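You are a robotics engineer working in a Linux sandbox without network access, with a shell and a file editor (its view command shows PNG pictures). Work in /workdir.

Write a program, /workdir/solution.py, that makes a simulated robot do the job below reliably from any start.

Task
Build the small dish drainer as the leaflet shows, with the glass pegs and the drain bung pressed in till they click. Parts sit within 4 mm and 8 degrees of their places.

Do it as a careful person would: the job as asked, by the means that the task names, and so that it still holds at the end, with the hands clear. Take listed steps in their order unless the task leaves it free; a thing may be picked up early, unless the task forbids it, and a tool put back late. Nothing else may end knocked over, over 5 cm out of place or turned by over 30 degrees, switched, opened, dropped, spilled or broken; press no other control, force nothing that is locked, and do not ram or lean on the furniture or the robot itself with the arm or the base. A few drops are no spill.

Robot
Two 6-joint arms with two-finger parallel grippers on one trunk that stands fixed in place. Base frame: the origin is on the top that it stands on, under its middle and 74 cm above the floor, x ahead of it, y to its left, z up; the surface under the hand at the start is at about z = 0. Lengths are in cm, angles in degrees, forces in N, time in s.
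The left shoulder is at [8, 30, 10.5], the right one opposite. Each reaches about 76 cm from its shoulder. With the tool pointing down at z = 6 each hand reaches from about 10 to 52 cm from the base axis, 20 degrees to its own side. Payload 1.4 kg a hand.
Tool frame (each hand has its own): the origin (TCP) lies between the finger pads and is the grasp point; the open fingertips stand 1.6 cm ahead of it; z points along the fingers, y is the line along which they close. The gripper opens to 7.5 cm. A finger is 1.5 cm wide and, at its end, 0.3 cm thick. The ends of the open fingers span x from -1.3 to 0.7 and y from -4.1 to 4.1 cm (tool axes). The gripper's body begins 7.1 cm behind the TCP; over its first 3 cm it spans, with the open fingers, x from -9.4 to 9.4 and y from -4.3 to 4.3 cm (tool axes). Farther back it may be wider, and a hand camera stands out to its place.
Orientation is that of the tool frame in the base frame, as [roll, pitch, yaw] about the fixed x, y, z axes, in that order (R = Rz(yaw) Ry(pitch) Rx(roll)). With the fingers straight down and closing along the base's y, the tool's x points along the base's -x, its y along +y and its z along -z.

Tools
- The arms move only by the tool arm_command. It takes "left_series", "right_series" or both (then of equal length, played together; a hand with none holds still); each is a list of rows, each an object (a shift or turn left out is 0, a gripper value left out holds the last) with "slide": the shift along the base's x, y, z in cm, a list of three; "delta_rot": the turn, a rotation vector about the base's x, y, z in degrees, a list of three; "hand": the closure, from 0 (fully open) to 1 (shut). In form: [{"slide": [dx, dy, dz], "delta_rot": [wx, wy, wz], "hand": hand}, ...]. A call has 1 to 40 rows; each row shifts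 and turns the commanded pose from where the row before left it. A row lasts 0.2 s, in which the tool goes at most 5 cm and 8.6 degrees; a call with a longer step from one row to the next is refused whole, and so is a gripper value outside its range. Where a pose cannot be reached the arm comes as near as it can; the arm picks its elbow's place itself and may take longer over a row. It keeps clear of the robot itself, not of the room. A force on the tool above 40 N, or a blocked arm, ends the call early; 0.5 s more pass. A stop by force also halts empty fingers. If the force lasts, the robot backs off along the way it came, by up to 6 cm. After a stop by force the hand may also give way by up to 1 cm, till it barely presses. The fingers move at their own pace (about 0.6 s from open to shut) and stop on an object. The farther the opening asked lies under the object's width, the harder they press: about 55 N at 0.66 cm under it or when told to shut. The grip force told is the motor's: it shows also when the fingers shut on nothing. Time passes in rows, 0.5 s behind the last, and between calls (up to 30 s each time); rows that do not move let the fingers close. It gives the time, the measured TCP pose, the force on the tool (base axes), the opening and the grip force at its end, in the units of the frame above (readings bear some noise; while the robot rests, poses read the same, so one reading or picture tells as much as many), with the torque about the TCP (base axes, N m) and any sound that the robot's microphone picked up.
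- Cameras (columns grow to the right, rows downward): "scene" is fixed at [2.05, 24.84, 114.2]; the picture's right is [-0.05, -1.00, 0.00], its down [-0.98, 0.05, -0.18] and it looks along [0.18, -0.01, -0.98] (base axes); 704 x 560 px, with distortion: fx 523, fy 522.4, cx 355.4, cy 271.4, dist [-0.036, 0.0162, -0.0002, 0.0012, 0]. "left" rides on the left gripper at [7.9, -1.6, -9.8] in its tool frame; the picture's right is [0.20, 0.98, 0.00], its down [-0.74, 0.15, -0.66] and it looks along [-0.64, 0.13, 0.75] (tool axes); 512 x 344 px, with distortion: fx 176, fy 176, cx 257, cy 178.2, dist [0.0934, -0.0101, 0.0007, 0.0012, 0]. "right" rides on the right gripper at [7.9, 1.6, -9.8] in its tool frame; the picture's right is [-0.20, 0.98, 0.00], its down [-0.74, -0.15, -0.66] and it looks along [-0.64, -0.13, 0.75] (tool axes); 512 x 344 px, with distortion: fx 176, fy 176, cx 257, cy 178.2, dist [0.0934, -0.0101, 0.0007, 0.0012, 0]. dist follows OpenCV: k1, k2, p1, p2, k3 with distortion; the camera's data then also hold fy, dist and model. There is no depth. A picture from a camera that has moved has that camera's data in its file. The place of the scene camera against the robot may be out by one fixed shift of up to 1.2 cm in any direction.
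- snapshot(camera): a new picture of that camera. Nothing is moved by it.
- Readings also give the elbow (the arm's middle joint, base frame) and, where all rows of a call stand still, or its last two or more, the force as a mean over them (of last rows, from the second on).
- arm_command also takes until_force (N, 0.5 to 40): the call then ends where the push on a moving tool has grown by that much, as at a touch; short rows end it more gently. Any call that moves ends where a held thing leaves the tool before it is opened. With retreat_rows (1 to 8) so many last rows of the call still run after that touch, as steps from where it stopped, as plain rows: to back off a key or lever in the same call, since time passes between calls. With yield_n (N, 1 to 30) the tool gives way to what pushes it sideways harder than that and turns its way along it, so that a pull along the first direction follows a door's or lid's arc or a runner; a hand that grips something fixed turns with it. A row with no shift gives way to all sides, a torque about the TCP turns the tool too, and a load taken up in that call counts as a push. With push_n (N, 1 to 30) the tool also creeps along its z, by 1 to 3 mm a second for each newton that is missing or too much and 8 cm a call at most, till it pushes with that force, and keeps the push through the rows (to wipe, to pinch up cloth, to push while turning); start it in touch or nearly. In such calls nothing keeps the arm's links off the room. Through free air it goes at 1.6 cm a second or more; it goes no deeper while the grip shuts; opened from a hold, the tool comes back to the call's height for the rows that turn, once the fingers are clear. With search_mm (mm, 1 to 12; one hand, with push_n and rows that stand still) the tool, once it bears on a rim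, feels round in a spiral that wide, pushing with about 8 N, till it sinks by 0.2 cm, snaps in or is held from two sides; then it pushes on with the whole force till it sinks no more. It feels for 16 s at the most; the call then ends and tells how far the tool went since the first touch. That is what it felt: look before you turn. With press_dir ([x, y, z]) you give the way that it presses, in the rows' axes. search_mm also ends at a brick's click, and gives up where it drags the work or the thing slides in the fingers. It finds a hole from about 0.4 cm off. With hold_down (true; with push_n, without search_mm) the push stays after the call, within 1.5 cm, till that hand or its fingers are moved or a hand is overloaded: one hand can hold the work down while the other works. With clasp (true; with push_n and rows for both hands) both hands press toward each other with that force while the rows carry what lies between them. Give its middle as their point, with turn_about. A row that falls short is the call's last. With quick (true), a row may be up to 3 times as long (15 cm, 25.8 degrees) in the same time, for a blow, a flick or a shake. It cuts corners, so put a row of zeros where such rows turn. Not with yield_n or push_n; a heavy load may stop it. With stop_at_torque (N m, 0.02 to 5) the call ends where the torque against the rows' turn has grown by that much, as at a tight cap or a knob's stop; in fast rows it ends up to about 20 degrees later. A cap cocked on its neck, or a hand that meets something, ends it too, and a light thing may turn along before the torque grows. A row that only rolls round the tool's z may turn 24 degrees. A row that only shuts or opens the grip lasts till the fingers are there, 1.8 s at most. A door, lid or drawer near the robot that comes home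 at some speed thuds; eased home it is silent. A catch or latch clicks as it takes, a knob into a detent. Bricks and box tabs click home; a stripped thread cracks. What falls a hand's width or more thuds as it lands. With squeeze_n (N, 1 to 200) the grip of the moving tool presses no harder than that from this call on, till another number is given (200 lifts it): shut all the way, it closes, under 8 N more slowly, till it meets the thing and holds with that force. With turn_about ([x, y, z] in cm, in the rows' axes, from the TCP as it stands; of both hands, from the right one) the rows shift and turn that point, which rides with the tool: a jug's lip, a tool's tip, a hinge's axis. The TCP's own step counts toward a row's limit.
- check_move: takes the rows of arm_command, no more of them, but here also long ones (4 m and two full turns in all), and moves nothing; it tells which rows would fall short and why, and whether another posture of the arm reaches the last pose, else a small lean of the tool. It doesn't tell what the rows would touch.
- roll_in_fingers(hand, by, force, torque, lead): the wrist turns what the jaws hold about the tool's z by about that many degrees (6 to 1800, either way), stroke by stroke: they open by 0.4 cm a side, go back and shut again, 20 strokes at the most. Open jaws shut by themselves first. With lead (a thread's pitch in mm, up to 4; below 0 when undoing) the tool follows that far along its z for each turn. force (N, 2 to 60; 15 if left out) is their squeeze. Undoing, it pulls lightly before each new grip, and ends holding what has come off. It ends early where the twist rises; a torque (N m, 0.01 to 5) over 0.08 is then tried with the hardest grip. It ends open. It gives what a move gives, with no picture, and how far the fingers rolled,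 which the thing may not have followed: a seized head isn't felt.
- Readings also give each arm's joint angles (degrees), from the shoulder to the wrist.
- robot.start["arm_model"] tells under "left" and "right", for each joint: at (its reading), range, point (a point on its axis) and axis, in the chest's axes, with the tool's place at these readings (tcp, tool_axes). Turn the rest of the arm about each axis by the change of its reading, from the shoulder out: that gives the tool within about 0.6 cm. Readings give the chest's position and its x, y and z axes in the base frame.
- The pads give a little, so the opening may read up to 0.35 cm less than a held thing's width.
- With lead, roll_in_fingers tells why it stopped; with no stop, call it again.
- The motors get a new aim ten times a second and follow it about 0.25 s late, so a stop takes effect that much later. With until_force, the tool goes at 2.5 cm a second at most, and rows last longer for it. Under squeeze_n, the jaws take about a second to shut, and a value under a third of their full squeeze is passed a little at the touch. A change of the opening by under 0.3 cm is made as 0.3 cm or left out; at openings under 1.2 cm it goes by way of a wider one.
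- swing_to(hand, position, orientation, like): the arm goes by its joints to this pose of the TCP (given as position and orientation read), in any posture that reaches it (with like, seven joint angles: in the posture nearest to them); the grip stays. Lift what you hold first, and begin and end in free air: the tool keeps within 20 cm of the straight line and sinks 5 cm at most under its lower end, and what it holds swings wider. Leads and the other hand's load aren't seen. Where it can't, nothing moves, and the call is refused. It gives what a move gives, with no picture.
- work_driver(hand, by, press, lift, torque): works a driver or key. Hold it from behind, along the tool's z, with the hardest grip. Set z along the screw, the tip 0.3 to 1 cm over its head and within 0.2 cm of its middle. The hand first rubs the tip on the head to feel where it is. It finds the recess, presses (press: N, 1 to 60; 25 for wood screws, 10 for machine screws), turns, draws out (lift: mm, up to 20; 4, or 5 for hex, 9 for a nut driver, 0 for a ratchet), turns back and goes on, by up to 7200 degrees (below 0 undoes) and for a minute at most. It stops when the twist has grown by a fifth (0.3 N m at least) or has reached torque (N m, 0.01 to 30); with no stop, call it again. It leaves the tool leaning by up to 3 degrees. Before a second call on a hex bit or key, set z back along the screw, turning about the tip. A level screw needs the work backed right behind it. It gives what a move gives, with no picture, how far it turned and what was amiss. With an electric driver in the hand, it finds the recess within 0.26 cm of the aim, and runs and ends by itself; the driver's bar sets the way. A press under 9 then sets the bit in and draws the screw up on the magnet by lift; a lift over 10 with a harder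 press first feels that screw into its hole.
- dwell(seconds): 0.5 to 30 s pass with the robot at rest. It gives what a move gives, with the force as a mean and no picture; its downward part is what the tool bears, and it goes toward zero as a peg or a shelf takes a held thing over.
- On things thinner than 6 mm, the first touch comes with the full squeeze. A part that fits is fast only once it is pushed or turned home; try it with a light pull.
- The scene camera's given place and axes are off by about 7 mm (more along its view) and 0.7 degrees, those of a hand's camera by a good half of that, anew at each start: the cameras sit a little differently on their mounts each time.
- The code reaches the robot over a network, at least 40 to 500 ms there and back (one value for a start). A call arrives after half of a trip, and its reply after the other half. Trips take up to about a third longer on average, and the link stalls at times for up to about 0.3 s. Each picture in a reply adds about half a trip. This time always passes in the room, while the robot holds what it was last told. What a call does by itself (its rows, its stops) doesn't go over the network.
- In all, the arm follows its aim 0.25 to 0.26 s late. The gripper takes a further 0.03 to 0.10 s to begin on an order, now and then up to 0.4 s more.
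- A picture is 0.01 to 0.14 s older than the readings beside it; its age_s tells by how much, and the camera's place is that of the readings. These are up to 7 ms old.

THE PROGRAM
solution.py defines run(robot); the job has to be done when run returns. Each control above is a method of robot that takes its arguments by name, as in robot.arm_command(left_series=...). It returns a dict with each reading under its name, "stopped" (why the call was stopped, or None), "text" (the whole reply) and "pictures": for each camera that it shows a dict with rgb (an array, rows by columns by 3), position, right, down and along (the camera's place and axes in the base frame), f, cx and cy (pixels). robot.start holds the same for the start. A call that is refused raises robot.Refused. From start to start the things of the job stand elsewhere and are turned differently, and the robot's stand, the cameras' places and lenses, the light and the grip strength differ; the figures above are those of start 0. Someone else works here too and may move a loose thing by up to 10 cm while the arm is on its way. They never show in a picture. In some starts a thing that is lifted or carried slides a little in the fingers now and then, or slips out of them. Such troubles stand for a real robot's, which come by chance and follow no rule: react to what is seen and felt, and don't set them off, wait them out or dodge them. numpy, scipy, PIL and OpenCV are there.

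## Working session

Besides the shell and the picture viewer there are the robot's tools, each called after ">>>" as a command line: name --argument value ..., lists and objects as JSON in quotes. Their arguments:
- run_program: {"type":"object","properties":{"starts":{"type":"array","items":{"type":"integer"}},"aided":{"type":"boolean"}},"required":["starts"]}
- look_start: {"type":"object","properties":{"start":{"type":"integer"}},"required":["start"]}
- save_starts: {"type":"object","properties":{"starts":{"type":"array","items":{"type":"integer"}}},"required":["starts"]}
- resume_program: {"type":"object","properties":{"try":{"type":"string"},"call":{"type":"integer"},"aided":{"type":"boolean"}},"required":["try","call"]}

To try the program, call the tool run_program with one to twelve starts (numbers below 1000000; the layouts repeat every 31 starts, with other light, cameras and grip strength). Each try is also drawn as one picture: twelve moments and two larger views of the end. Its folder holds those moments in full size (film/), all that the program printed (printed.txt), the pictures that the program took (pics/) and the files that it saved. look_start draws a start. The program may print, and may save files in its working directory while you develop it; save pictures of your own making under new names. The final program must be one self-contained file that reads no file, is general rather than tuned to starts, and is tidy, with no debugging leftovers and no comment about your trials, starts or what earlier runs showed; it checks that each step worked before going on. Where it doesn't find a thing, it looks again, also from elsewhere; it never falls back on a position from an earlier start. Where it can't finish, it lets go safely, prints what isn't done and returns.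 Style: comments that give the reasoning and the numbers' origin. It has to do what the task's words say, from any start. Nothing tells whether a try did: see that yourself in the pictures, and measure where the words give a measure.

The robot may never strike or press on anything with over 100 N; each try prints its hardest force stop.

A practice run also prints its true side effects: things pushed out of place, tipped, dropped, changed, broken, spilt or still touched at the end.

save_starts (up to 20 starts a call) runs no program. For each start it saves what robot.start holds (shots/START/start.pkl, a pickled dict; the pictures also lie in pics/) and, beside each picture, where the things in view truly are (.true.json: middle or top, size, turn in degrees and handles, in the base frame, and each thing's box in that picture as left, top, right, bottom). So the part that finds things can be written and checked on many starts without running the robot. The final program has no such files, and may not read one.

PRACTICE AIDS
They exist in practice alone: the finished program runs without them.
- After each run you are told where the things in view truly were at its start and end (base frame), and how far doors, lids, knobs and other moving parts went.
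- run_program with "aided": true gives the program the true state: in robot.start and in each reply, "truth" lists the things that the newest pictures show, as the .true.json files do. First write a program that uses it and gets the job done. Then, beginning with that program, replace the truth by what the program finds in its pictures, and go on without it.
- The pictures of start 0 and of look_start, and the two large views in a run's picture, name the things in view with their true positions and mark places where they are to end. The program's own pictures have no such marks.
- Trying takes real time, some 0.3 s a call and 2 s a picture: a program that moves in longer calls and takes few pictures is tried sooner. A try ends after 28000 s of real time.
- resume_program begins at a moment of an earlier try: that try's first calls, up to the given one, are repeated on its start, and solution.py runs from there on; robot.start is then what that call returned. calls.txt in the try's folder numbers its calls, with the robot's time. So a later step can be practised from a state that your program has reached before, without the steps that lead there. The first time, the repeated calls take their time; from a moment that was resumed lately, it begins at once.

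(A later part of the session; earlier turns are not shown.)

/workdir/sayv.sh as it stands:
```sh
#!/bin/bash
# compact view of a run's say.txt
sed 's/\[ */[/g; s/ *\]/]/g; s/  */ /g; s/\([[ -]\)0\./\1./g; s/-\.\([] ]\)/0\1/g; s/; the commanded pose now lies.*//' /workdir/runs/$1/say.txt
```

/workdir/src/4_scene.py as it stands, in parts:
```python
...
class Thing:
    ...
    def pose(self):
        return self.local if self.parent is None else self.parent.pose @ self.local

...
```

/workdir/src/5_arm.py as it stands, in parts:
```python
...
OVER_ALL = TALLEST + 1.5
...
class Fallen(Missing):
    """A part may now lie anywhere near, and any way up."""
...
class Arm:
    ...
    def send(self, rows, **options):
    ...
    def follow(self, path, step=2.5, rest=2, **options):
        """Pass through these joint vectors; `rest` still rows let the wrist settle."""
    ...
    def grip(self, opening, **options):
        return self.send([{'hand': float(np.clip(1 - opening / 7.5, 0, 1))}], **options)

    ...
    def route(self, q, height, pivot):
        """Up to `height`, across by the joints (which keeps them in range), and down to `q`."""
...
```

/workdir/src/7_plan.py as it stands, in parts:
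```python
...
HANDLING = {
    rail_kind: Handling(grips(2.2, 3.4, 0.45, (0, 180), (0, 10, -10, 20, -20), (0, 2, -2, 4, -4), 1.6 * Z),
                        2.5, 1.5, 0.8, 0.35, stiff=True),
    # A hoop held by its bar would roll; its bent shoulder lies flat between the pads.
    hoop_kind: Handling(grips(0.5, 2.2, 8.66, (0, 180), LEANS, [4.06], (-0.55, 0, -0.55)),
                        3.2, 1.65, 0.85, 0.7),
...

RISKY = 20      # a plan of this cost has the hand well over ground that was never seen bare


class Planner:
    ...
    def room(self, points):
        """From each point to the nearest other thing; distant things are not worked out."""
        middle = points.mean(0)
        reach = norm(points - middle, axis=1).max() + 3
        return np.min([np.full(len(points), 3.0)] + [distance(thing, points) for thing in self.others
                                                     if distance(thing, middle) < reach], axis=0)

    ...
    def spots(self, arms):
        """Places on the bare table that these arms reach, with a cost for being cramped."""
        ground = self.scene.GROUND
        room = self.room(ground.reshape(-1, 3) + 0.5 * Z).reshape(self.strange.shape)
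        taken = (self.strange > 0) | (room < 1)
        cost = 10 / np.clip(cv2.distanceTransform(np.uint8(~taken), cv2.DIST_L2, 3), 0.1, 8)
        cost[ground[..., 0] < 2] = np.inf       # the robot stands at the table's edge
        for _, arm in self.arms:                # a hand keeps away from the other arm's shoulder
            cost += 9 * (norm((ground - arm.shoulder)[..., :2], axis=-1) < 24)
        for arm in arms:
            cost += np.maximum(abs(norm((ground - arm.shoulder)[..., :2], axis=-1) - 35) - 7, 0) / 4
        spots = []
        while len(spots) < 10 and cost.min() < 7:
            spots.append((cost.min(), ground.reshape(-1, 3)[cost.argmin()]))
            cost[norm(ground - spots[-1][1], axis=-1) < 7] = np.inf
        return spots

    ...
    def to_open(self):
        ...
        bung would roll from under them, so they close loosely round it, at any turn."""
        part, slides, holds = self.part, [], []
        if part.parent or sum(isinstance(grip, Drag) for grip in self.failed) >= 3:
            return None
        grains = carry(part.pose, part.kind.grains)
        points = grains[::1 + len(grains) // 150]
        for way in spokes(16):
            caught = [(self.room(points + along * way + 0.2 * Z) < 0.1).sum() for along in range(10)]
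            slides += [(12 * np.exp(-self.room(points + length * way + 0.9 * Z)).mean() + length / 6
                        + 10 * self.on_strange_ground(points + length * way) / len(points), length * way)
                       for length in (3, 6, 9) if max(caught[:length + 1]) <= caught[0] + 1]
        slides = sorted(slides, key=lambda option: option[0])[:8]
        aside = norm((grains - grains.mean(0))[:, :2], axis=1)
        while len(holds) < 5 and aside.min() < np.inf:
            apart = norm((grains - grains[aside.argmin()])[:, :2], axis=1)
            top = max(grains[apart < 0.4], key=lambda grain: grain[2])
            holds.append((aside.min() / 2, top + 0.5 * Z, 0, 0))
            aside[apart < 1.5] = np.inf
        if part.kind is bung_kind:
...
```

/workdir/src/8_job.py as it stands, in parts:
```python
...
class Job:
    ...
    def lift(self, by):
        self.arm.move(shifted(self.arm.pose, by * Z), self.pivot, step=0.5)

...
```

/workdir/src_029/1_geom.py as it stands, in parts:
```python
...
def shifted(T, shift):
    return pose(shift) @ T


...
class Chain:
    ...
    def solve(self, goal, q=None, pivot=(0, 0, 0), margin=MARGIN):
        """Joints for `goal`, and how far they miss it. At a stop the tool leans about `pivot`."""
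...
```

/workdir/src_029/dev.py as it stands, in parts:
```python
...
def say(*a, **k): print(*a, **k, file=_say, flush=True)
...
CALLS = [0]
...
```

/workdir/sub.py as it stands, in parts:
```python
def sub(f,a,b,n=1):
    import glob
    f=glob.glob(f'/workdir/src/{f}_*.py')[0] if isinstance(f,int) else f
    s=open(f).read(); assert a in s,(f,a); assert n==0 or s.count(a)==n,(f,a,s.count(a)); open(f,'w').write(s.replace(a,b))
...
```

```bash
cd /workdir && sed -n 315,326p src/2_shapes.py && python3 - <<'E'
from sub import *
sub(7, """        for _, arm in self.arms:                # a hand keeps away from the other arm's shoulder
            cost += 9 * (norm((ground - arm.shoulder)[..., :2], axis=-1) < 24)
""", """        for point in [0 * X] + [arm.shoulder for _, arm in self.arms]:      # a hand needs room beside these
            cost += 9 * (norm((ground - point)[..., :2], axis=-1) < 24 - 4 * (not point.any()))
""")
sub(7, """        for point in [0 * X] + [arm.shoulder for _, arm in self.arms]:      # a hand needs room beside these
            cost += 9 * (norm((ground - point)[..., :2], axis=-1) < 24 - 4 * (not point.any()))
""", """        cost += 2 * np.maximum(MAST_BERTH - norm(ground, axis=-1), 0)
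        for _, arm in self.arms:                # a hand keeps away from the other arm's shoulder
            cost += 9 * (norm((ground - arm.shoulder)[..., :2], axis=-1) < 24)
""")
sub(7, """RISKY = 20      # a plan of this cost has the hand well over ground that was never seen bare
""", """RISKY = 20          # a plan of this cost has the hand well over ground that was never seen bare
MAST_BERTH = 20     # nearer to the mast than this, the hand has no room to turn round a part
""")
sub(7, """            slides += [(12 * np.exp(-self.room(points + length * way + 0.9 * Z)).mean() + length / 6
""", """            slides += [(12 * np.exp(-self.room(points + length * way + 0.9 * Z)).mean() + length / 6
                        + max(0, MAST_BERTH - norm(points.mean(0) + length * way)) / 2
""")
E
cat > ex11.py <<'E'

# drops of the kinds that really slip out, in the whole job
DROP = dict(rail=0, hoop=.22, cup=0, divider=0, peg=0, bung=.6)
class Ex(Job):
    def insert(self, part, seat):
        rng, arm, how = self.rng, self.arm, HANDLING[part.kind]
        if part in self.tested or rng.random() > DROP[part.kind.name]:
            self.tested.append(part)
            return super().insert(part, seat)
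        self.tested.append(part)
        stage = rng.choice(3, p=(.2, .3, .5))
        self.lift(rng.uniform(.3, 2.5))
        goal = shifted(self.tray.pose @ seat, (how.entry + rng.uniform(.5, 2.5)) * Z) @ inv(part.local)
        if stage:
            path = arm.route(arm.chain.solve(goal, pivot=self.pivot)[0], OVER_ALL, self.pivot)
            arm.follow(path if stage == 2 else path[:int(len(path) * rng.uniform(.1, .8)) + 1])
        say(' DROP', part.kind.name, stage, part.pose[:3, 3], 'c%d' % CALLS[0])
        arm.load = None
        arm.grip(self.grip.width + 1); arm.send([{}] * 3)
        raise Fallen(part, 'was dropped')
    def build(self):
        self.rng = rng = np.random.default_rng(int(self.arm.robot.start['pictures']['left']['rgb'].sum()))
        self.tested = []
        super().build()
Job = Ex
E
./build.sh src/dev.py; cat runs/029_start1008/printed.txt | head -40; cat runs/029_start1009/printed.txt | head
```

```text
PAINT = {rail_kind: 'rail', hoop_kind: 'wire', cup_kind: 'white', divider_kind: 'teal', peg_kind: 'teal',
         bung_kind: 'spot'}

# The robot's own feet, which the hand has to keep away from.
mast_kind = Kind('mast', Outline(), [box((radius * a, radius * b, height)) for a, b, _ in spokes(16)[:4]
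                                     for radius, height in ((5.2, 4), (3.4, 25))])
shoulder_kind = Kind('shoulder', Outline(), [box((3.6, 10, 1)), box((4, 4, 15))])
2494 solution.py
Starting over: the hoop slipped out of the fingers.
Starting over: the hoop was wedged, and had to be dragged clear.
Starting over: the hoop was wedged, and had to be dragged clear.
Starting over: the hoop was not between the fingers, which shut to 0.0 cm.
Starting over: the hoop was wedged, and had to be dragged clear.
Starting over: the hoop was not between the fingers, which shut to 0.0 cm.
Leaving it for now: neither arm can take the hoop as it lies.
Starting over: the hoop was wedged, and had to be dragged clear.
Starting over: the hoop was wedged, and had to be dragged clear.
Starting over: the hoop was wedged, and had to be dragged clear.
Leaving it for now: neither arm can take the hoop as it lies.
Starting over: the hoop was wedged, and had to be dragged clear.
Starting over: the hoop was wedged, and had to be dragged clear.
Starting over: the hoop was wedged, and had to be dragged clear.
Leaving it for now: neither arm can take the hoop as it lies.
Starting over: the hoop was wedged, and had to be dragged clear.
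Starting over: the hoop was wedged, and had to be dragged clear.
Starting over: the hoop was wedged, and had to be dragged clear.
Leaving it for now: neither arm can take the hoop as it lies.
Not done: hoop.
Starting over: the base is not at its place.
Starting over: the base is not at its place.
All parts are in their seats.
```

>>> run_program --starts '[1008,1009,1010,1006]' --aided true

```text
start 1008: the program ran to its end; ended at 1217 s after 605 calls; force stops 0; side effects: none; picture: runs/030_start1008/film.png
truly, at the start (base frame, cm): drainer base middle [27.4, 7.6, 1.2], turned -91.0 degrees; drainer rail middle [49.0, 23.0, 0.9], turned -90.0 degrees; drainer rail middle [47.3, -6.5, 0.9], turned -88.0 degrees; plate hoop middle [24.0, 37.2, 5.1], turned 8.0 degrees; plate hoop middle [27.3, 37.7, 5.1], turned 8.0 degrees; plate hoop middle [30.7, 38.2, 5.1], turned 8.0 degrees; plate hoop middle [34.1, 38.7, 5.1], turned 8.0 degrees; plate hoop middle [37.4, 39.2, 5.1], turned 8.0 degrees; plate hoop middle [40.8, 39.7, 5.1], turned 8.0 degrees; plate hoop middle [44.2, 40.1, 5.1], turned 8.0 degrees; cutlery cup middle [22.6, -19.8, 4.3], turned -88.0 degrees; cup divider middle [32.8, -32.4, 5.7], turned -90.0 degrees; glass peg middle [36.0, -16.6, 5.6], turned -89.0 degrees; glass peg middle [41.6, -16.5, 5.6], turned -89.0 degrees; glass peg middle [36.1, -22.2, 5.6], turned -89.0 degrees; glass peg middle [41.7, -22.1, 5.6], turned -89.0 degrees
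truly, at the end (base frame, cm): drainer base middle [27.4, 7.6, 1.2], turned -91.0 degrees; drainer rail middle [36.4, 12.0, 1.7], turned 89.0 degrees; drainer rail middle [27.4, 12.1, 1.7], turned -91.0 degrees; plate hoop middle [31.8, 1.8, 5.5], turned -91.0 degrees; plate hoop middle [31.8, 5.2, 5.5], turned -90.0 degrees; plate hoop middle [31.8, 8.7, 5.5], turned -91.0 degrees; plate hoop middle [31.8, 12.0, 5.5], turned -91.0 degrees; plate hoop middle [31.9, 15.2, 5.5], turned -91.0 degrees; plate hoop middle [31.9, 18.6, 5.5], turned -91.0 degrees; plate hoop middle [31.9, 22.2, 5.5], turned -91.0 degrees; cutlery cup middle [31.6, -7.5, 5.1], turned -91.0 degrees; cup divider middle [31.6, -7.5, 6.5], turned 89.0 degrees; glass peg middle [20.0, 23.2, 6.1], turned -38.0 degrees; glass peg middle [19.9, 8.2, 6.1], turned -41.0 degrees; glass peg middle [20.0, 15.7, 6.1], turned -41.0 degrees; glass peg middle [19.8, 0.7, 6.1], turned -40.0 degrees
Starting over: the rail slipped out of the fingers.
Starting over: the cup is not at its place.
All parts are in their seats.

start 1009: the program ran to its end; ended at 1106 s after 512 calls; force stops 0; side effects: none; picture: runs/030_start1009/film.png
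truly, at the start (base frame, cm): drainer base middle [27.1, 32.7, 1.2], turned -94.0 degrees; drainer rail middle [43.2, 47.3, 0.9], turned -89.0 degrees; drainer rail middle [45.9, 17.3, 0.9], turned -91.0 degrees; plate hoop middle [6.2, 61.5, 5.1], turned 12.0 degrees; plate hoop middle [9.5, 62.2, 5.1], turned 12.0 degrees; plate hoop middle [12.9, 62.9, 5.1], turned 12.0 degrees; plate hoop middle [16.2, 63.6, 5.1], turned 12.0 degrees; plate hoop middle [19.5, 64.2, 5.1], turned 12.0 degrees; plate hoop middle [22.9, 64.9, 5.1], turned 12.0 degrees; plate hoop middle [26.2, 65.6, 5.1], turned 12.0 degrees; cutlery cup middle [19.6, 5.1, 4.3], turned -81.0 degrees; cup divider middle [24.1, -5.9, 5.7], turned -105.0 degrees; glass peg middle [32.9, 5.7, 5.6], turned -106.0 degrees; glass peg middle [38.3, 4.2, 5.6], turned -106.0 degrees; glass peg middle [31.4, 0.4, 5.6], turned -106.0 degrees; glass peg middle [36.8, -1.2, 5.6], turned -106.0 degrees
truly, at the end (base frame, cm): drainer base middle [27.6, 32.3, 1.2], turned -92.0 degrees; drainer rail middle [36.7, 36.5, 1.7], turned -92.0 degrees; drainer rail middle [27.7, 36.8, 1.7], turned 88.0 degrees; plate hoop middle [31.8, 26.5, 5.5], turned -91.0 degrees; plate hoop middle [32.0, 29.8, 5.5], turned -92.0 degrees; plate hoop middle [32.1, 33.3, 5.5], turned -92.0 degrees; plate hoop middle [32.2, 36.7, 5.5], turned -92.0 degrees; plate hoop middle [32.3, 40.0, 5.5], turned -92.0 degrees; plate hoop middle [32.4, 43.4, 5.5], turned -91.0 degrees; plate hoop middle [32.6, 46.8, 5.5], turned -91.0 degrees; cutlery cup middle [31.5, 17.1, 5.1], turned -92.0 degrees; cup divider middle [31.4, 17.0, 6.5], turned -92.0 degrees; glass peg middle [20.4, 40.6, 6.1], turned -32.0 degrees; glass peg middle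 [19.8, 25.6, 6.1], turned -132.0 degrees; glass peg middle [20.6, 48.1, 6.1], turned -12.0 degrees; glass peg middle [20.1, 33.1, 6.1], turned -93.0 degrees
All parts are in their seats.

start 1010: the program ran to its end; ended at 990 s after 505 calls; force stops 0; side effects: none; picture: runs/030_start1010/film.png
truly, at the start (base frame, cm): drainer base middle [27.3, 33.2, 1.2], turned -86.0 degrees; drainer rail middle [43.7, 48.3, 0.9], turned -89.0 degrees; drainer rail middle [43.8, 12.2, 0.9], turned -91.0 degrees; plate hoop middle [14.2, 65.6, 5.1], turned 5.0 degrees; plate hoop middle [17.6, 65.9, 5.1], turned 5.0 degrees; plate hoop middle [21.0, 66.1, 5.1], turned 5.0 degrees; plate hoop middle [24.4, 66.4, 5.1], turned 5.0 degrees; plate hoop middle [27.8, 66.7, 5.1], turned 5.0 degrees; plate hoop middle [31.2, 67.0, 5.1], turned 5.0 degrees; plate hoop middle [34.6, 67.3, 5.1], turned 5.0 degrees; cutlery cup middle [19.5, 6.8, 4.3], turned -95.0 degrees; cup divider middle [25.3, -2.5, 5.7], turned -86.0 degrees; glass peg middle [31.8, 4.3, 5.6], turned -90.0 degrees; glass peg middle [37.4, 4.3, 5.6], turned -90.0 degrees; glass peg middle [31.8, -1.3, 5.6], turned -90.0 degrees; glass peg middle [37.4, -1.3, 5.6], turned -90.0 degrees
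truly, at the end (base frame, cm): drainer base middle [27.3, 33.2, 1.2], turned -86.0 degrees; drainer rail middle [35.9, 38.2, 1.7], turned -86.0 degrees; drainer rail middle [26.9, 37.6, 1.7], turned 94.0 degrees; plate hoop middle [32.1, 27.7, 5.5], turned -86.0 degrees; plate hoop middle [31.9, 31.1, 5.5], turned -86.0 degrees; plate hoop middle [31.6, 34.5, 5.5], turned -86.0 degrees; plate hoop middle [31.4, 37.9, 5.5], turned -86.0 degrees; plate hoop middle [31.1, 41.3, 5.5], turned -86.0 degrees; plate hoop middle [30.9, 44.7, 5.5], turned -86.0 degrees; plate hoop middle [30.6, 48.1, 5.5], turned -86.0 degrees; cutlery cup middle [32.8, 18.6, 5.1], turned -86.0 degrees; cup divider middle [32.7, 18.6, 6.5], turned -86.0 degrees; glass peg middle [19.2, 40.6, 6.1], turned 33.0 degrees; glass peg middle [20.3, 25.7, 6.1], turned -126.0 degrees; glass peg middle [18.7, 48.1, 6.1], turned -26.0 degrees; glass peg middle [19.8, 33.1, 6.1], turned -67.0 degrees
Starting over: the fingers could not be brought over the peg.
All parts are in their seats.

start 1006: the program ran to its end; ended at 1211 s after 596 calls; force stops 1, the hardest at 52 N; side effects: none; picture: runs/030_start1006/film.png
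truly, at the start (base frame, cm): drainer base middle [27.3, 31.4, 1.2], turned -87.0 degrees; drainer rail middle [44.1, 50.3, 0.9], turned -90.0 degrees; drainer rail middle [44.0, 13.0, 0.9], turned -92.0 degrees; plate hoop middle [16.8, 65.8, 5.1], turned -8.0 degrees; plate hoop middle [20.2, 65.3, 5.1], turned -8.0 degrees; plate hoop middle [23.6, 64.8, 5.1], turned -8.0 degrees; plate hoop middle [26.9, 64.3, 5.1], turned -8.0 degrees; plate hoop middle [30.3, 63.8, 5.1], turned -8.0 degrees; plate hoop middle [33.7, 63.4, 5.1], turned -8.0 degrees; plate hoop middle [37.0, 62.9, 5.1], turned -8.0 degrees; cutlery cup middle [23.7, 4.4, 4.3], turned -95.0 degrees; cup divider middle [23.9, -4.3, 5.7], turned -103.0 degrees; glass peg middle [32.9, 2.8, 5.6], turned -87.0 degrees; glass peg middle [38.5, 3.1, 5.6], turned -87.0 degrees; glass peg middle [33.2, -2.8, 5.6], turned -87.0 degrees; glass peg middle [38.8, -2.5, 5.6], turned -87.0 degrees
truly, at the end (base frame, cm): drainer base middle [27.4, 31.4, 1.2], turned -87.0 degrees; drainer rail middle [36.1, 36.3, 1.7], turned -87.0 degrees; drainer rail middle [27.1, 35.8, 1.7], turned 93.0 degrees; plate hoop middle [32.1, 25.8, 5.5], turned -87.0 degrees; plate hoop middle [31.9, 29.3, 5.5], turned -87.0 degrees; plate hoop middle [31.7, 32.9, 5.5], turned -87.0 degrees; plate hoop middle [31.5, 36.1, 5.5], turned -88.0 degrees; plate hoop middle [31.4, 39.7, 5.5], turned -87.0 degrees; plate hoop middle [31.2, 42.9, 5.5], turned -87.0 degrees; plate hoop middle [31.0, 46.3, 5.5], turned -87.0 degrees; cutlery cup middle [32.6, 16.6, 5.1], turned -88.0 degrees; cup divider middle [32.6, 16.6, 6.5], turned -88.0 degrees; glass peg middle [19.1, 46.5, 6.1], turned 22.0 degrees; glass peg middle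 [19.9, 31.5, 6.1], turned -97.0 degrees; glass peg middle [19.5, 39.0, 6.1], turned -38.0 degrees; glass peg middle [20.2, 24.0, 6.1], turned -118.0 degrees
Starting over: the cup slipped out of the fingers.
Starting over: the fingers could not be brought over the peg.
All parts are in their seats.
```

```bash
cd /workdir && for s in 1008 1009 1010 1006; do echo "# $s"; ./sayv.sh 030_start$s | grep -E "review" | tr '\n' ';'; echo; done; ./sayv.sh 030_start1006 | grep -n -B12 -A12 -E "force|TROUBLE" | grep -v "^--" | cut -c1-220 | grep -E -B10 -A10 "TROUBLE|above 40|force on" | head -120
```

```text
# 1008
 review hoop .77; review hoop .78; review hoop .76; review hoop .75; review hoop .80; review hoop .73; review hoop .76; review cup .88; review divider .69;
# 1009
 review hoop .78; review hoop .82; review hoop .81; review hoop .83; review hoop .84; review hoop .81; review hoop .80; review cup .95; review divider .71;
# 1010
 review hoop .85; review hoop .82; review hoop .85; review hoop .85; review hoop .85; review hoop .86; review hoop .83; review cup .94; review divider .86;
# 1006
 review hoop .83; review hoop .85; review hoop .86; review hoop .83; review hoop .83; review hoop .85; review hoop .83; review cup .94; review divider .81;
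10: >47 t107 l p [35.86 36.8 2.89] z [-.01 . -1.] F [-.9 -.7 2.6] op 2.16 {'until_force': 5} 
11- DOWN [.06 -.02 -.07 .03 . -.16]
12- v17 base .90 342 [.02 -.04 .09 -.16 -.06 .14] placed .88 195 [-.01 -.01 .06 .49 .19 .02] height .12
13-== rail 0 51
14- v18 rail 1.00 210 [-.29 -.16 .11 -.47 .23 -.28] v19 rail 1.00 164 [.04 -.2 .1 -.37 .33 .18] L0.34 L0.06
15- v20 rail .90 125 [-.13 -.22 -.01 -.26 .48 -.1] raw [-.13 .01 .16 .16 -.1 -.07] shut 2.16 [-.13 .01 .16 .16 -.1 -.07] axis [. -.18 -.98] x [.02 .98 -.18] [25.22 33.75 83.44 57.77 80.37 -63.27]
16- v21 base 1.00 400 [-.12 -.14 . -.19 .15 -.05]
17- v22 base .98 320 [-.02 -.01 -.03 -.32 .23 -.29] held .98 .98 125 [-.02 -.01 -.02 .02 .2 .05] [-.04 -.01 -.03 .04 .34 .02] off [.04 -.13 4. .26 -.1 .99]
18- L0.10 v23 base .98 324 [-.1 -.05 -.04 -.33 .22 .05] held .98 .98 125 [-.02 0 -.01 .05 .19 .05] [-.03 -.01 -.02 .07 .32 .02] off [.09 .03 3.29 .05 .17 .15]
19- L0.21 L0.07 PECK [. .] [-.1 -.05 .35 -.3 .37 -.38] [-.8 -.8 1.2] 2.16
20: >75 t167 l p [26.84 36. 2.86] z [-.02 .18 -.98] F [-1.6 -.6 1.7] op 2.16 {'until_force': 5} stopped in row 3 (left hand): the force on the tool changed by as much as was asked 
21- DOWN [-.12 -.05 -.08 -.01 .39 -.24]
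22- v24 base .97 478 [-.02 -.12 .08 -.06 -.04 .05] placed .95 183 [.01 -.04 -.01 -.97 .11 -.05] height .04
23-== hoop 0 79
24- v25 hoop stand .93 534 [.04 -.18 0 -.51 -.04 .09] v26 hoop stand .91 484 [.14 -.26 -.01 -.54 -.08 .13] L0.10 L0.05
25- v27 hoop stand .91 352 [.1 -.28 .03 -.51 -.13 .15] raw [-.13 .08 .19 -.2 .03 -.3] shut .49 [-.13 . .19 . .03 .] axis [.01 .11 -.99] x [-.12 -.99 -.11] [-45.21 36.46 64.67 73.11 94.36 39.46]
26- v28 base 1.00 705 [.06 -.02 -.01 .32 .28 -.06] site 1.00 556 [.01 . .01 .03 -.01 -.02]
27- v29 base 1.00 634 [-.1 .16 .02 .27 .23 -.09] site 1.00 512 [. 0 .01 .02 0 .] off [.12 .09 4.09 .28 -.37 -.7]
28- L0.11 v30 base 1.00 603 [-.18 .13 .03 .32 .25 .16] site 1.00 491 [. 0 . .02 0 .] off [.04 .11 3.08 0 -.34 .41]
29- L0.35 L0.06 PECK [. .] [.01 0 .52 -.04 .24 -.33] [.3 -.4 .3] .49
30: >102 t215 l p [25.92 46.47 8.91] z [.11 .01 -.99] F [.3 -.2 1.3] op .49 {'until_force': 5} 
--
49- L0.34 L0.09 PECK [. .] [-.01 .12 .58 -.05 .2 -.28] [.2 -.8 .1] .49
50: >155 t312 l p [26.19 39.74 8.56] z [.11 .01 -.99] F [.5 -.6 4.5] op .49 {'until_force': 5} 
51- DOWN [.01 -.07 -.17 -.05 .2 -.08]
52- v45 base 1.00 591 [-.05 .01 -.04 .06 .19 .06] placed .88 84 [-.01 -.07 .13 1.59 1.17 -.25] height .23
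53-== hoop 0 159
54- v46 hoop stand .98 322 [-.05 -.11 -.03 -.5 -.17 -.02] v47 hoop stand .96 304 [.16 -.26 -.03 -.64 -.23 .08] L0.21 L0.04
55- v48 hoop stand .94 230 [-.08 -.24 .09 -.65 .08 -.34] raw [-.17 -.01 -.08 .35 .1 .21] shut .49 [-.17 . -.08 . .1 .] axis [0 .01 -1.] x [-.12 -.99 -.01] [-58.35 28.15 78.41 72.27 91.15 26.73]
56- v49 base .99 706 [-.04 .06 -.07 .01 .05 -.16] site .99 469 [.02 -.03 .02 .01 0 .01]
57- v50 base .99 642 [.03 -.06 -.06 .01 .01 .01] site 1.00 422 [.01 -.02 .02 . . .01] off [-.05 -.08 4.33 -.12 .35 -.8]
58- L0.14 v51 base 1.00 617 [-.05 -.03 -.02 .05 .03 .05] site 1.00 403 [.01 -.02 .01 . .01 .02] off [.05 .03 3.17 -.14 -.51 .71]
59: L0.40 L0.09 >181 t358 l p [26.45 36.23 10.41] z [. . -1.] F [-1.5 -.2 -1.7] op .49 {'until_force': 4} stopped in row 17 (left hand): the force on the tool changed by as much as was asked 
60- PECK [. .] [. .04 1.6 .02 .1 .04] [-1.5 -.2 -1.7] .49
61- L0.38 L0.07 PECK [0 -.05] [-.17 .09 .4 -.18 -.01 .24] [-.1 -.2 1.3] .49
62: >186 t370 l p [26.44 36.34 8.67] z [. . -1.] F [-.5 . -.9] op .49 {'until_force': 5} 
63- DOWN [-.03 -.13 -.16 -.17 -.01 .04]
64- v52 base 1.00 581 [-.05 . -.03 -.03 .1 .07] placed .88 84 [.05 .02 -.02 .04 .29 -.39] height .00
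65-== hoop 0 190
66- v53 hoop stand .99 234 [. -.23 -.05 -.5 -.16 .19] v54 hoop stand .98 252 [.13 -.22 -.04 -.6 -.24 .01] L0.19 L0.16 L0.16 L0.14
67- v55 hoop stand .96 188 [.11 -.26 -.03 -.56 -.25 -.18] raw [.01 .09 .15 .31 .39 .13] shut .49 [.01 . .15 . .39 .] axis [-.01 .02 -1.] x [-.12 -.99 -.02] [-62.9 25.53 81.86 71.26 91.47 22.16]
68- v56 base 1.00 671 [-.03 .07 -.07 -.03 .06 -.11] site .99 430 [.03 -.03 .03 .01 0 .01]
69- v57 base 1.00 614 [.01 -.08 -.04 -.04 -.01 .05] site 1.00 390 [.01 -.02 .02 . . 0] off [-.14 -.04 4.43 -.23 .05 -.17]
--
71- L0.39 L0.12 L0.05 PECK [. .] [.07 .04 .43 .07 .42 -.22] [.5 -.1 .6] .49
72: >216 t427 l p [26.87 32.81 8.88] z [.01 . -1.] F [-.7 -.7 .7] op .49 {'until_force': 5} 
73- DOWN [-.07 0 -.17 -.02 .22 -.12]
74- v59 base .99 535 [-.08 -.05 -.01 .04 .09 .27] placed .90 84 [-.04 -.06 .12 2.02 1.17 -.01] height .23
75-== hoop 0 220
76- v60 hoop stand .98 194 [.07 -.2 -.03 -.52 -.36 .28] v61 hoop stand .96 206 [.22 -.19 -.01 -.53 -.39 .02] L0.24 L0.12
77- v62 hoop stand .99 146 [.12 -.27 .04 -.63 -.11 -.37] raw [-.41 0 .04 .53 -.22 .18] shut .52 [-.41 . .04 . -.22 .] axis [-.01 .01 -1.] x [-.12 -.99 -.01] [-67.82 22.81 85.87 70.41 91.38 17.22]
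78- v63 base .99 681 [.01 .08 -.09 -.06 .06 -.29] site .99 417 [.04 -.04 .03 .01 .01 .01]
79- v64 base .99 620 [-.06 -.05 -.04 -.03 -.02 .22] site 1.00 363 [.03 -.03 .03 . .01 .02] off [-.01 .01 4.47 -.19 .17 -.47]
80- L0.11 v65 base .98 610 [.07 -.04 -.03 -.02 -.04 -.09] site .99 353 [.03 -.03 .02 .01 .01 .01] off [0 -.14 2.97 -.1 -.52 -.58]
81: L0.05 >241 t471 l p [26.61 29.3 11.12] z [. 0 -1.] F [-1.5 .9 -.7] op .49 {'until_force': 4} stopped in row 12 (left hand): the force on the tool changed by as much as was asked 
82- PECK [. .] [.05 .01 2.22 -.01 .26 -.18] [-1.5 .9 -.7] .49
83: L0.17 >244 t478 l p [26.51 28.78 11.13] z [-.01 . -1.] F [.2 .6 -2.1] op .49 {'until_force': 4} stopped in row 11 (left hand): the force on the tool changed by as much as was asked 
84- NOTE feel -.06 [.44 .56 1.52 -.29 -.75 .12] [1.5 .7 14.3]
85: L0.35 L0.13 L0.07 >250 t490 l p [26.54 29.3 10.95] z [0 0 -1.] F [-1.2 .5 -.6] op .49 {'until_force': 4} stopped in row 4 (left hand): the force on the tool changed by as much as was asked 
86- PECK [. .] [.04 -.1 2.01 .1 -.03 .02] [-1.2 .5 -.6] .49
87: L0.55 L0.13 >254 t499 l p [26.62 28.63 11.45] z [-.01 0 -1.] F [-2. .4 -1.3] op .49 {'until_force': 4} stopped in row 5 (left hand): the force on the tool changed by as much as was asked 
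88- NOTE feel -.00 [.36 .76 1.58 .42 -.72 -.07] [-.3 -.4 4.5]
89- v66 base .99 585 [-.01 -.06 -.03 -.12 .01 .12] site 1.00 338 [.03 -.03 .02 . .01 0] off [-.2 .88 2.36 .57 .27 -.26]
90- L0.35 L0.15 L0.05 PECK [. .] [.05 -.03 .37 -.16 .06 -.12] [.5 .3 .8] .49
91: >262 t516 l p [26.67 29.44 8.84] z [-.01 . -1.] F [.1 .1 2.7] op .49 {'until_force': 5} stopped in row 5 (left hand): the force on the tool changed by as much as was asked 
92- DOWN [-.04 -.1 -.13 -.14 -.24 .18]
93- v67 base 1.00 517 [-.01 -.06 -.04 -.03 .08 .08] placed .90 84 [-.04 .04 -.17 .62 .11 -.28] height -.16
94-== hoop 0 266
95- v68 hoop stand 1.00 157 [.07 -.22 -.05 -.51 -.42 .11] v69 hoop stand .97 176 [.19 -.22 -.03 -.55 -.44 .05] L0.17 L0.19 L0.05
96- v70 hoop stand .99 111 [.17 -.32 .08 -.68 -.35 .09] raw [-.15 .02 -.05 -.01 -.22 -.12] shut .49 [-.15 . -.05 0 -.22 .] axis [-.01 .01 -1.] x [-.12 -.99 -.01] [-73.02 21.78 87.22 69.86 91.1 11.95]
97- v71 base .99 652 [-.01 .07 -.09 -.04 -.04 -.02] site .99 377 [.05 -.03 .03 .01 .01 .03]
98- v72 base 1.00 582 [-.06 -.03 -.05 -.05 .06 -.01] site 1.00 319 [.04 -.02 .03 . .01 .03] off [-.01 .09 4.35 .05 .01 .47]
99- L0.35 v73 base 1.00 560 [.12 -.05 0 -.04 -.06 -.16] site 1.00 316 [.03 -.02 .02 . .01 .02] off [-.1 -.42 2.99 -.55 -.27 -.57]
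100: L0.18 L0.03 >289 t568 l p [27.06 25.76 10.53] z [0 . -1.] F [-2.3 1.1 -.3] op .49 {'until_force': 4} stopped in row 16 (left hand): the force on the tool changed by as much as was asked 
101- PECK [. .] [.11 -.07 1.65 -.26 -.01 .03] [-2.3 1.1 -.3] .49
102- L0.35 L0.08 PECK [-.07 .02] [0 .03 .38 -.36 -.02 -.27] [.7 1. -.9] .49
103: >294 t580 l p [27.09 25.97 8.76] z [0 . -1.] F [.2 -.8 .3] op .49 {'until_force': 5} stopped in row 5 (left hand): the force on the tool changed by as much as was asked 
104- DOWN [.01 -.08 -.11 -.26 .09 -.17]
105- v74 base 1.00 457 [-.03 -.07 -.06 -.1 .08 .13] placed .92 84 [.01 .01 -.22 .67 .14 -.49] height -.21
106-== cup 0 298
107- v75 cup .91 150 [.02 -.03 -.01 -.37 .07 -.52] v76 cup .96 156 [.06 -.23 -.03 -.34 .04 .25] L0.03
108- v77 cup .79 137 [.17 -.11 -.08 -.57 -.12 .72] raw [-.02 .06 -.19 -.09 -.3 -1.02] shut 5.54 [-.02 .06 -.19 -.09 -.3 -1.02] axis [.31 -.02 -.95] x [-.95 .08 -.31] [56.64 5.11 113.1 49.63 103.85 52.73]
109-
110:TROUBLE the cup slipped out of the fingers
111-== cup 1 313
112- SEARCH cup
113- TRACE v78 [24.26 4.67 16.88] 817/0.96 [25.4 3.1 4.9] [-.15 0 .99] 736/0.96 [25.5 3. 5.] [-.15 . .99] 736/0.96 [25.5 3. 5.] [-.15 . .99]
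114- LIES [25.42 3.08 5.13] [-.15 0 .99] sink -.20
115- v85 cup .98 161 [-.02 .05 -.07 .17 -.22 0] v86 cup 1.00 114 [.05 -.01 -.09 .44 .58 .37] L0.22 L0.11
116- v87 cup .78 143 [-.04 .08 -.13 .15 -.09 .25] raw [.06 -.03 .19 -.87 -.16 .22] shut 5.54 [.06 -.03 .19 -.87 -.16 .22] axis [.14 -.01 -.99] x [-.99 -.08 -.14] [49.65 15.35 97.72 60.21 95.3 55.81]
117- v88 base 1.00 250 [0 .01 -.09 .12 -.04 -.01]
118- v89 base 1.00 177 [0 .11 -.11 .4 .01 -.17] held .75 .74 143 [. .02 -.01 .15 -.04 .06] [.01 .03 -.02 .22 -.06 .04] off [-.24 .22 3.93 .57 1.04 .05]
119- L0.11 v90 base 1.00 190 [.02 .1 -.1 .39 .04 -.02] held .80 .80 143 [.02 .03 -.02 .25 -.16 .05] [.02 .04 -.03 .3 -.18 .05] off [.05 .05 2.62 .25 -.15 -.57]
120: L0.65 L0.53 >350 t690 l p [34.24 17.62 10.95] z [.04 -.01 -1.] F [-2.1 1.7 15.5] op 5.51 stopped in row 8 (left hand): the force on the tool passed its limit at 52 N (the readings are from after the stop) 
121: L0.69 >351 t691 l p [34.23 17.65 11.09] z [.04 -.01 -1.] F [-2.3 2.4 2.] op 5.51 {'until_force': 4} stopped in row 3 (left hand): the force on the tool changed by as much as was asked 
122- PECK [. .] [-.56 .45 4.1 -1.86 -.55 .06] [-2.3 2.4 2.] 5.51
123: L0.39 L0.12 >355 t700 l p [34.08 16.48 11.23] z [.01 -.02 -1.] F [-2.8 2. -1.9] op 5.51 {'until_force': 4} stopped in row 11 (left hand): the force on the tool changed by as much as was asked 
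124- NOTE feel 2.92 [-.69 -.09 4.02 -.4 .11 .17] [2.6 -.4 6.8]
125: L0.21 L0.08 >360 t711 l p [33.96 17.2 10.9] z [.01 -.02 -1.] F [-3. 2.2 -1.5] op 5.51 {'until_force': 4} stopped in row 9 (left hand): the force on the tool changed by as much as was asked 
126- PECK [. .] [-.07 -.09 .84 .02 -.05 .17] [-3. 2.2 -1.5] 5.51
127- >361 t729 l p [34.01 17.16 10.44] z [-.07 -.01 -1.] F [1. .2 9.6] op 5.51 {'push_n': 8, 'press_dir': [0, 0, -1], 'search_mm': 4} ['the left tool went since the first touch: [.07, -.05, -.43]']
128- RUB [.18 .76 .53 4.57 -.9 -.32]
129- v91 base .95 182 [-.02 -.03 .04 .1 .03 -.02] held .39 .59 145 [-.12 -.03 .09 -.02 .24 .48] [-.06 .7 .58 4.85 .14 -.07] SLID off [-.11 .05 1.59 6.6 -.72 -.18]
130: L0.32 L0.04 >366 t737 l p [33.84 17.18 10.84] z [.08 -.01 -1.] F [2.8 -.9 2.] op 5.51 {'until_force': 4} stopped in row 8 (left hand): the force on the tool changed by as much as was asked 
131- PECK [.02 .07] [0 -.07 1.12 .13 -.01 .04] [2.8 -.9 2.] 5.51
132: L0.23 L0.14 L0.02 >371 t748 l p [33.86 17.19 10.84] z [.08 -.01 -1.] F [3.7 -1.4 4.1] op 5.51 {'until_force': 4} stopped in row 7 (left hand): the force on the tool changed by as much as was asked 
133- PECK [.06 .1] [.02 -.04 1.12 .02 .19 -.08] [3.7 -1.4 4.1] 5.51
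134: L0.47 L0.11 >375 t756 l p [33.86 16.52 11.14] z [.09 -.01 -1.] F [-1.7 1.5 -.9] op 5.51 {'until_force': 4} stopped in row 8 (left hand): the force on the tool changed by as much as was asked 
135- NOTE feel .28 [-.73 .04 1.39 -.3 .25 .12] [-2.4 1.4 -1.3]
136- v92 base 1.00 224 [.07 .18 -.09 .36 -.11 .05] held .71 .87 145 [.01 .05 .14 .54 .14 .05] [0 .08 .16 1.98 .13 .32] SLID off [-.78 .14 2.34 1.65 .39 .46]
137- L0.31 L0.11 L0.14 PECK [.03 .16] [.04 .07 .25 -.03 -.06 -.1] [1.4 . -.3] 5.51
138: >383 t772 l p [33.8 17.07 9.93] z [.12 -.01 -.99] F [-1.7 2. -1.6] op 5.51 {'until_force': 5} stopped in row 3 (left hand): the force on the tool changed by as much as was asked 
139- DOWN [-.03 -.01 .09 -.04 .04 -.11]
140- v93 base .91 126 [-.1 .15 -.09 .32 -.08 .18] placed 1.00 106 [-.1 -.01 0 .05 -.15 -.14] height .01
141-== divider 0 387
142- v94 divider stand .94 101 [-.09 .13 .13 -.12 .1 -1.14] v95 divider stand .88 101 [.01 -.1 .01 -.14 -.05 .02] L0.41 L0.11
143- v96 divider stand .99 87 [. -.04 .15 -.07 .02 .17] raw [-.09 .01 .07 .29 .04 -.2] shut .31 [-.09 .01 .07 .29 .04 -.2] axis [-.06 -.3 -.95] x [.2 .93 -.31] [61.51 19.17 87.26 58.69 77.98 -36.82]
144- v97 base .96 184 [.18 .15 -.09 .01 -.22 .11] site .99 95 [. -.04 0 . . .13]
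145- v98 base 1.00 181 [.09 -.04 -.11 .05 -.39 .13] site 1.00 126 [. -.03 0 . . .13] held .81 .85 53 [.01 .02 -.01 .16 0 .2] [-.27 -.03 -.68 -.05 1.71 .07] off [.01 -.26 10.76 -4.64 1.61 1.23]
146- L0.45 v99 base 1.00 204 [.13 0 -.12 .06 -.38 .05] site 1.00 127 [.01 -.05 0 .01 . .18] held .92 .96 53 [.02 .03 -.01 0 -.07 .19] [-.08 0 -.61 -.11 .46 .16] off [.17 .27 9.82 .12 -.38 .27]
```

View /workdir/runs/030_start1006/film.png

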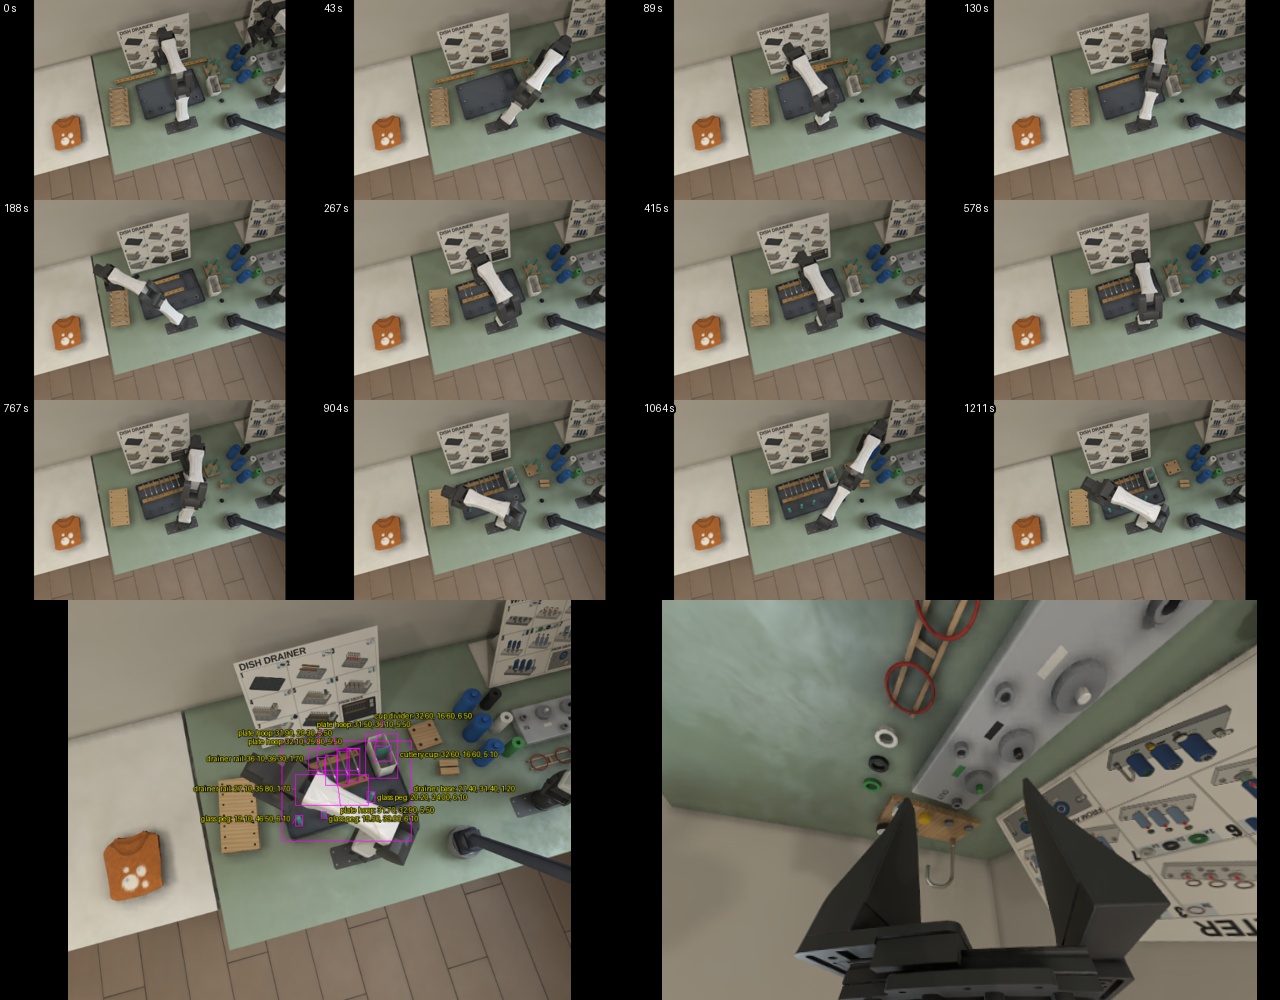

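```bash
cd /workdir && cat src/5_arm.py
```

```text
# ---------------------------------------------------------------------------------------------
# The arm
# ---------------------------------------------------------------------------------------------

TALLEST = 12.5              # of the things that share the table
OVER_ALL = TALLEST + 1.5
FINGERTIP = np.array([0, 0, 1.65])


class Trouble(Exception):
    """A step did not work; the text says what was seen or felt."""


class Lost(Trouble):
    """Trying again would not help."""


class Missing(Trouble):
    """A thing has to be looked for before the work can go on."""

    def __init__(self, thing, why='is not at its place'):
        super().__init__(f'the {thing.kind.name} {why}')
        thing.missing = True


class Fallen(Missing):
    """A part may now lie anywhere near, and any way up."""

    def __init__(self, part, why):
        super().__init__(part, why)
        part.parent, part.local, part.fallen = None, part.pose, True


class Arm:
    """One arm with its camera. `told` are the robot's own figures, `chain` the corrected ones."""

    def __init__(self, robot, side):
        start = robot.start
        self.robot, self.side = robot, side
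        self.told, self.chain = (Chain(start['arm_model'][side], start['chest position'])
                                 for _ in range(2))
        self.chain.low[2] = 29      # the elbow is stretched at 14 degrees, where moves fall short
        self.note(start)
        self.told_mount = inv(self.told.forward(self.q)) @ camera_of(start['pictures'][side])
        self.mount = self.told_mount
        self.clicked = False
        self.load = None            # the part between the pads, and the opening it was taken at
        self.width = 0
        self.table = None           # the table's colour as this camera sees it

    def note(self, reply):
        def reading(name):
            return np.array(reply[f'{self.side}_{name}'], float)
        turn = Rotation.from_euler('xyz', reading('orientation'), degrees=True)
        read = pose(reading('position'), turn.as_rotvec(degrees=True))
        self.q = self.told.solve(read, reading('joint angles')[Chain.JOINTS], margin=-5)[0]
        self.opening, self.time = float(reading('opening')), float(reply['t'])
        self.force = reading('contact_force')  #D
        return reply

    @property
    def pose(self):
        return self.chain.forward(self.q)

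    @property
    def shoulder(self):
        return self.chain.points[0]

    def call(self, control, **arguments):
        try:
            reply = getattr(self.robot, control)(**arguments)
        except self.robot.Refused as refusal:
            raise Trouble(f'the robot refused a move ({refusal})') from None
        self.clicked |= 'snap' in str(reply.get('heard'))
        return reply

    def look(self):
        view = View(self.call('snapshot', camera=self.side)['pictures'][self.side], self)
        self.q = view.q
        return view

    def send(self, rows, **options):
        reply = self.note(self.call('arm_command', **{self.side + '_series': rows}, **options))
        # A stiff wrist needs its command further ahead, and so has less range than most.
        if 'joint 4 at its end' in reply['text']:
            self.chain.high[3] = max(self.chain.high[3] - 2, self.told.high[3] - 6)
        if self.load and self.opening < self.width / 2:
            part, self.load = self.load, None
            raise Fallen(part, 'slipped out of the fingers')
        return reply

    def rows(self, path, step=np.inf, swing=np.inf):
        """Rows through these joint vectors, of `step` cm and `swing` degrees at most. They count
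        from the reading, so the soft joints' present lag is made up for."""
        poses, rows = [self.told.forward(q) for q in [self.q, *path]], []
        for a, b in zip(poses, poses[1:]):
            shift, turn = b[:3, 3] - a[:3, 3], turn_of(b[:3, :3] @ a[:3, :3].T)
            count = 1 + int(max(norm(shift) / step, norm(turn) / swing))
            rows += [{'slide': list(shift / count), 'delta_rot': list(turn / count)}] * count
        return rows

    def follow(self, path, step=2.5, rest=2, **options):
        """Pass through these joint vectors; `rest` still rows let the wrist settle."""
        rows = self.rows(path, step, min(8, 3 * step)) + [{}] * rest
        for first in range(0, len(rows), 40):
            reply = self.send(rows[first:first + 40], **options)
            if reply['stopped'] or 'out of reach' in reply['text']:
                break
        return reply

    def move(self, goal, pivot=(0, 0, 0), **options):
        """A straight move, solved every 2 cm."""
        count = 1 + int(norm((goal - self.pose)[:3, 3]) / 2)
        back, path = motion(inv(goal) @ self.pose), [self.q]
        for left in np.linspace(1, 0, count + 1)[1:]:
            between = goal @ pose(*left * back.reshape(2, 3))
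            path.append(self.chain.solve(between, path[-1], pivot, Chain.LAST)[0])
        return self.follow(path[1:], **options)

    def miss(self, goal, points):
        """How far these tool points are, sideways, from where `goal` has them."""
        return norm((carry(self.pose, points) - carry(goal, points))[:, :2], axis=1).max()

    def land(self, goal, points, play, tries=6):
        """Come to `goal` till these tool points are within `play`. Friction leaves each joint behind
        on the side it came from, and one that reverses costs 2 to 4 mm. So every joint comes in by
        at least a degree, and the way it will go on when the tool sinks. That scatters by 0.6 mm."""
        pivot, chain = np.mean(points, axis=0), self.chain
        q = chain.solve(goal, self.q, pivot, Chain.LAST)[0]
        back = chain.solve(shifted(goal, 1.2 * Z), q, pivot, Chain.LAST)[0] - q
        back = np.where(back < 0, -1, 1) * np.maximum(abs(back), (1, 1, 1, 1.5, 1.5, 1.5))
        back = np.clip(q + back, chain.low + Chain.LAST / 2, chain.high - Chain.LAST / 2) - q
        end = q
        for _ in range(tries):
            self.follow([end + share * back for share in (1, 1, 0.75, 0.5, 0.25, 0)], step=1)
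            miss = self.miss(goal, points)
            say(' L%.2f' % miss, end='')  #D
            if miss < play and abs(carry(self.pose, pivot) - carry(goal, pivot))[2] < 0.25:
                return
            end = q if miss > 0.2 else (q + self.q) / 2     # half of a small miss is only scatter

    def push(self, force, **options):
        return self.send([{}] * 8, push_n=force, press_dir=[0, 0, -1], **options)

    def grip(self, opening, **options):
        return self.send([{'hand': float(np.clip(1 - opening / 7.5, 0, 1))}], **options)

    def climb(self, q, height, pivot):
        """Joints along the way straight up till `pivot` (tool frame) is that high. The wrist
        cannot keep the fingers upright far up, so the tool then leans outward about the pivot."""
        T = self.chain.forward(q)
        rise, path = height - carry(T, pivot)[2], [q]
        count = int(np.ceil(rise / 2))
        for k in range(count):
            path.append(self.chain.solve(shifted(T, rise * (k + 1) / count * Z), path[-1], pivot)[0])
        return path

    def route(self, q, height, pivot):
        """Up to `height`, across by the joints (which keeps them in range), and down to `q`."""
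        up, down = self.climb(self.q, height, pivot), self.climb(q, height, pivot)
        a, b = self.chain.forward(up[-1]), self.chain.forward(down[-1])
        count = 1 + int(max(norm(a[:3, 3] - b[:3, 3]) / 2.3, abs(up[-1] - down[-1]).max() / 6))
        across = [self.climb(between, height, pivot)[-1]
                  for between in np.linspace(up[-1], down[-1], count + 1)[1:-1]]
        return up[1:] + across + down[::-1]

    def obstacles(self, goal):
        """The robot's word on going to `goal` and 6 mm round it; it keeps clear of itself."""
        q = self.chain.solve(goal)[0]
        path = self.route(q, OVER_ALL, FINGERTIP)
        path = path[::-1 - len(path) // 20][::-1]
        path += [self.chain.solve(shifted(goal, 0.6 * (way - Z / 2)), q)[0] for way in spokes(4)]
        return self.call('check_move', **{self.side + '_series': self.rows(path)})['text']
```

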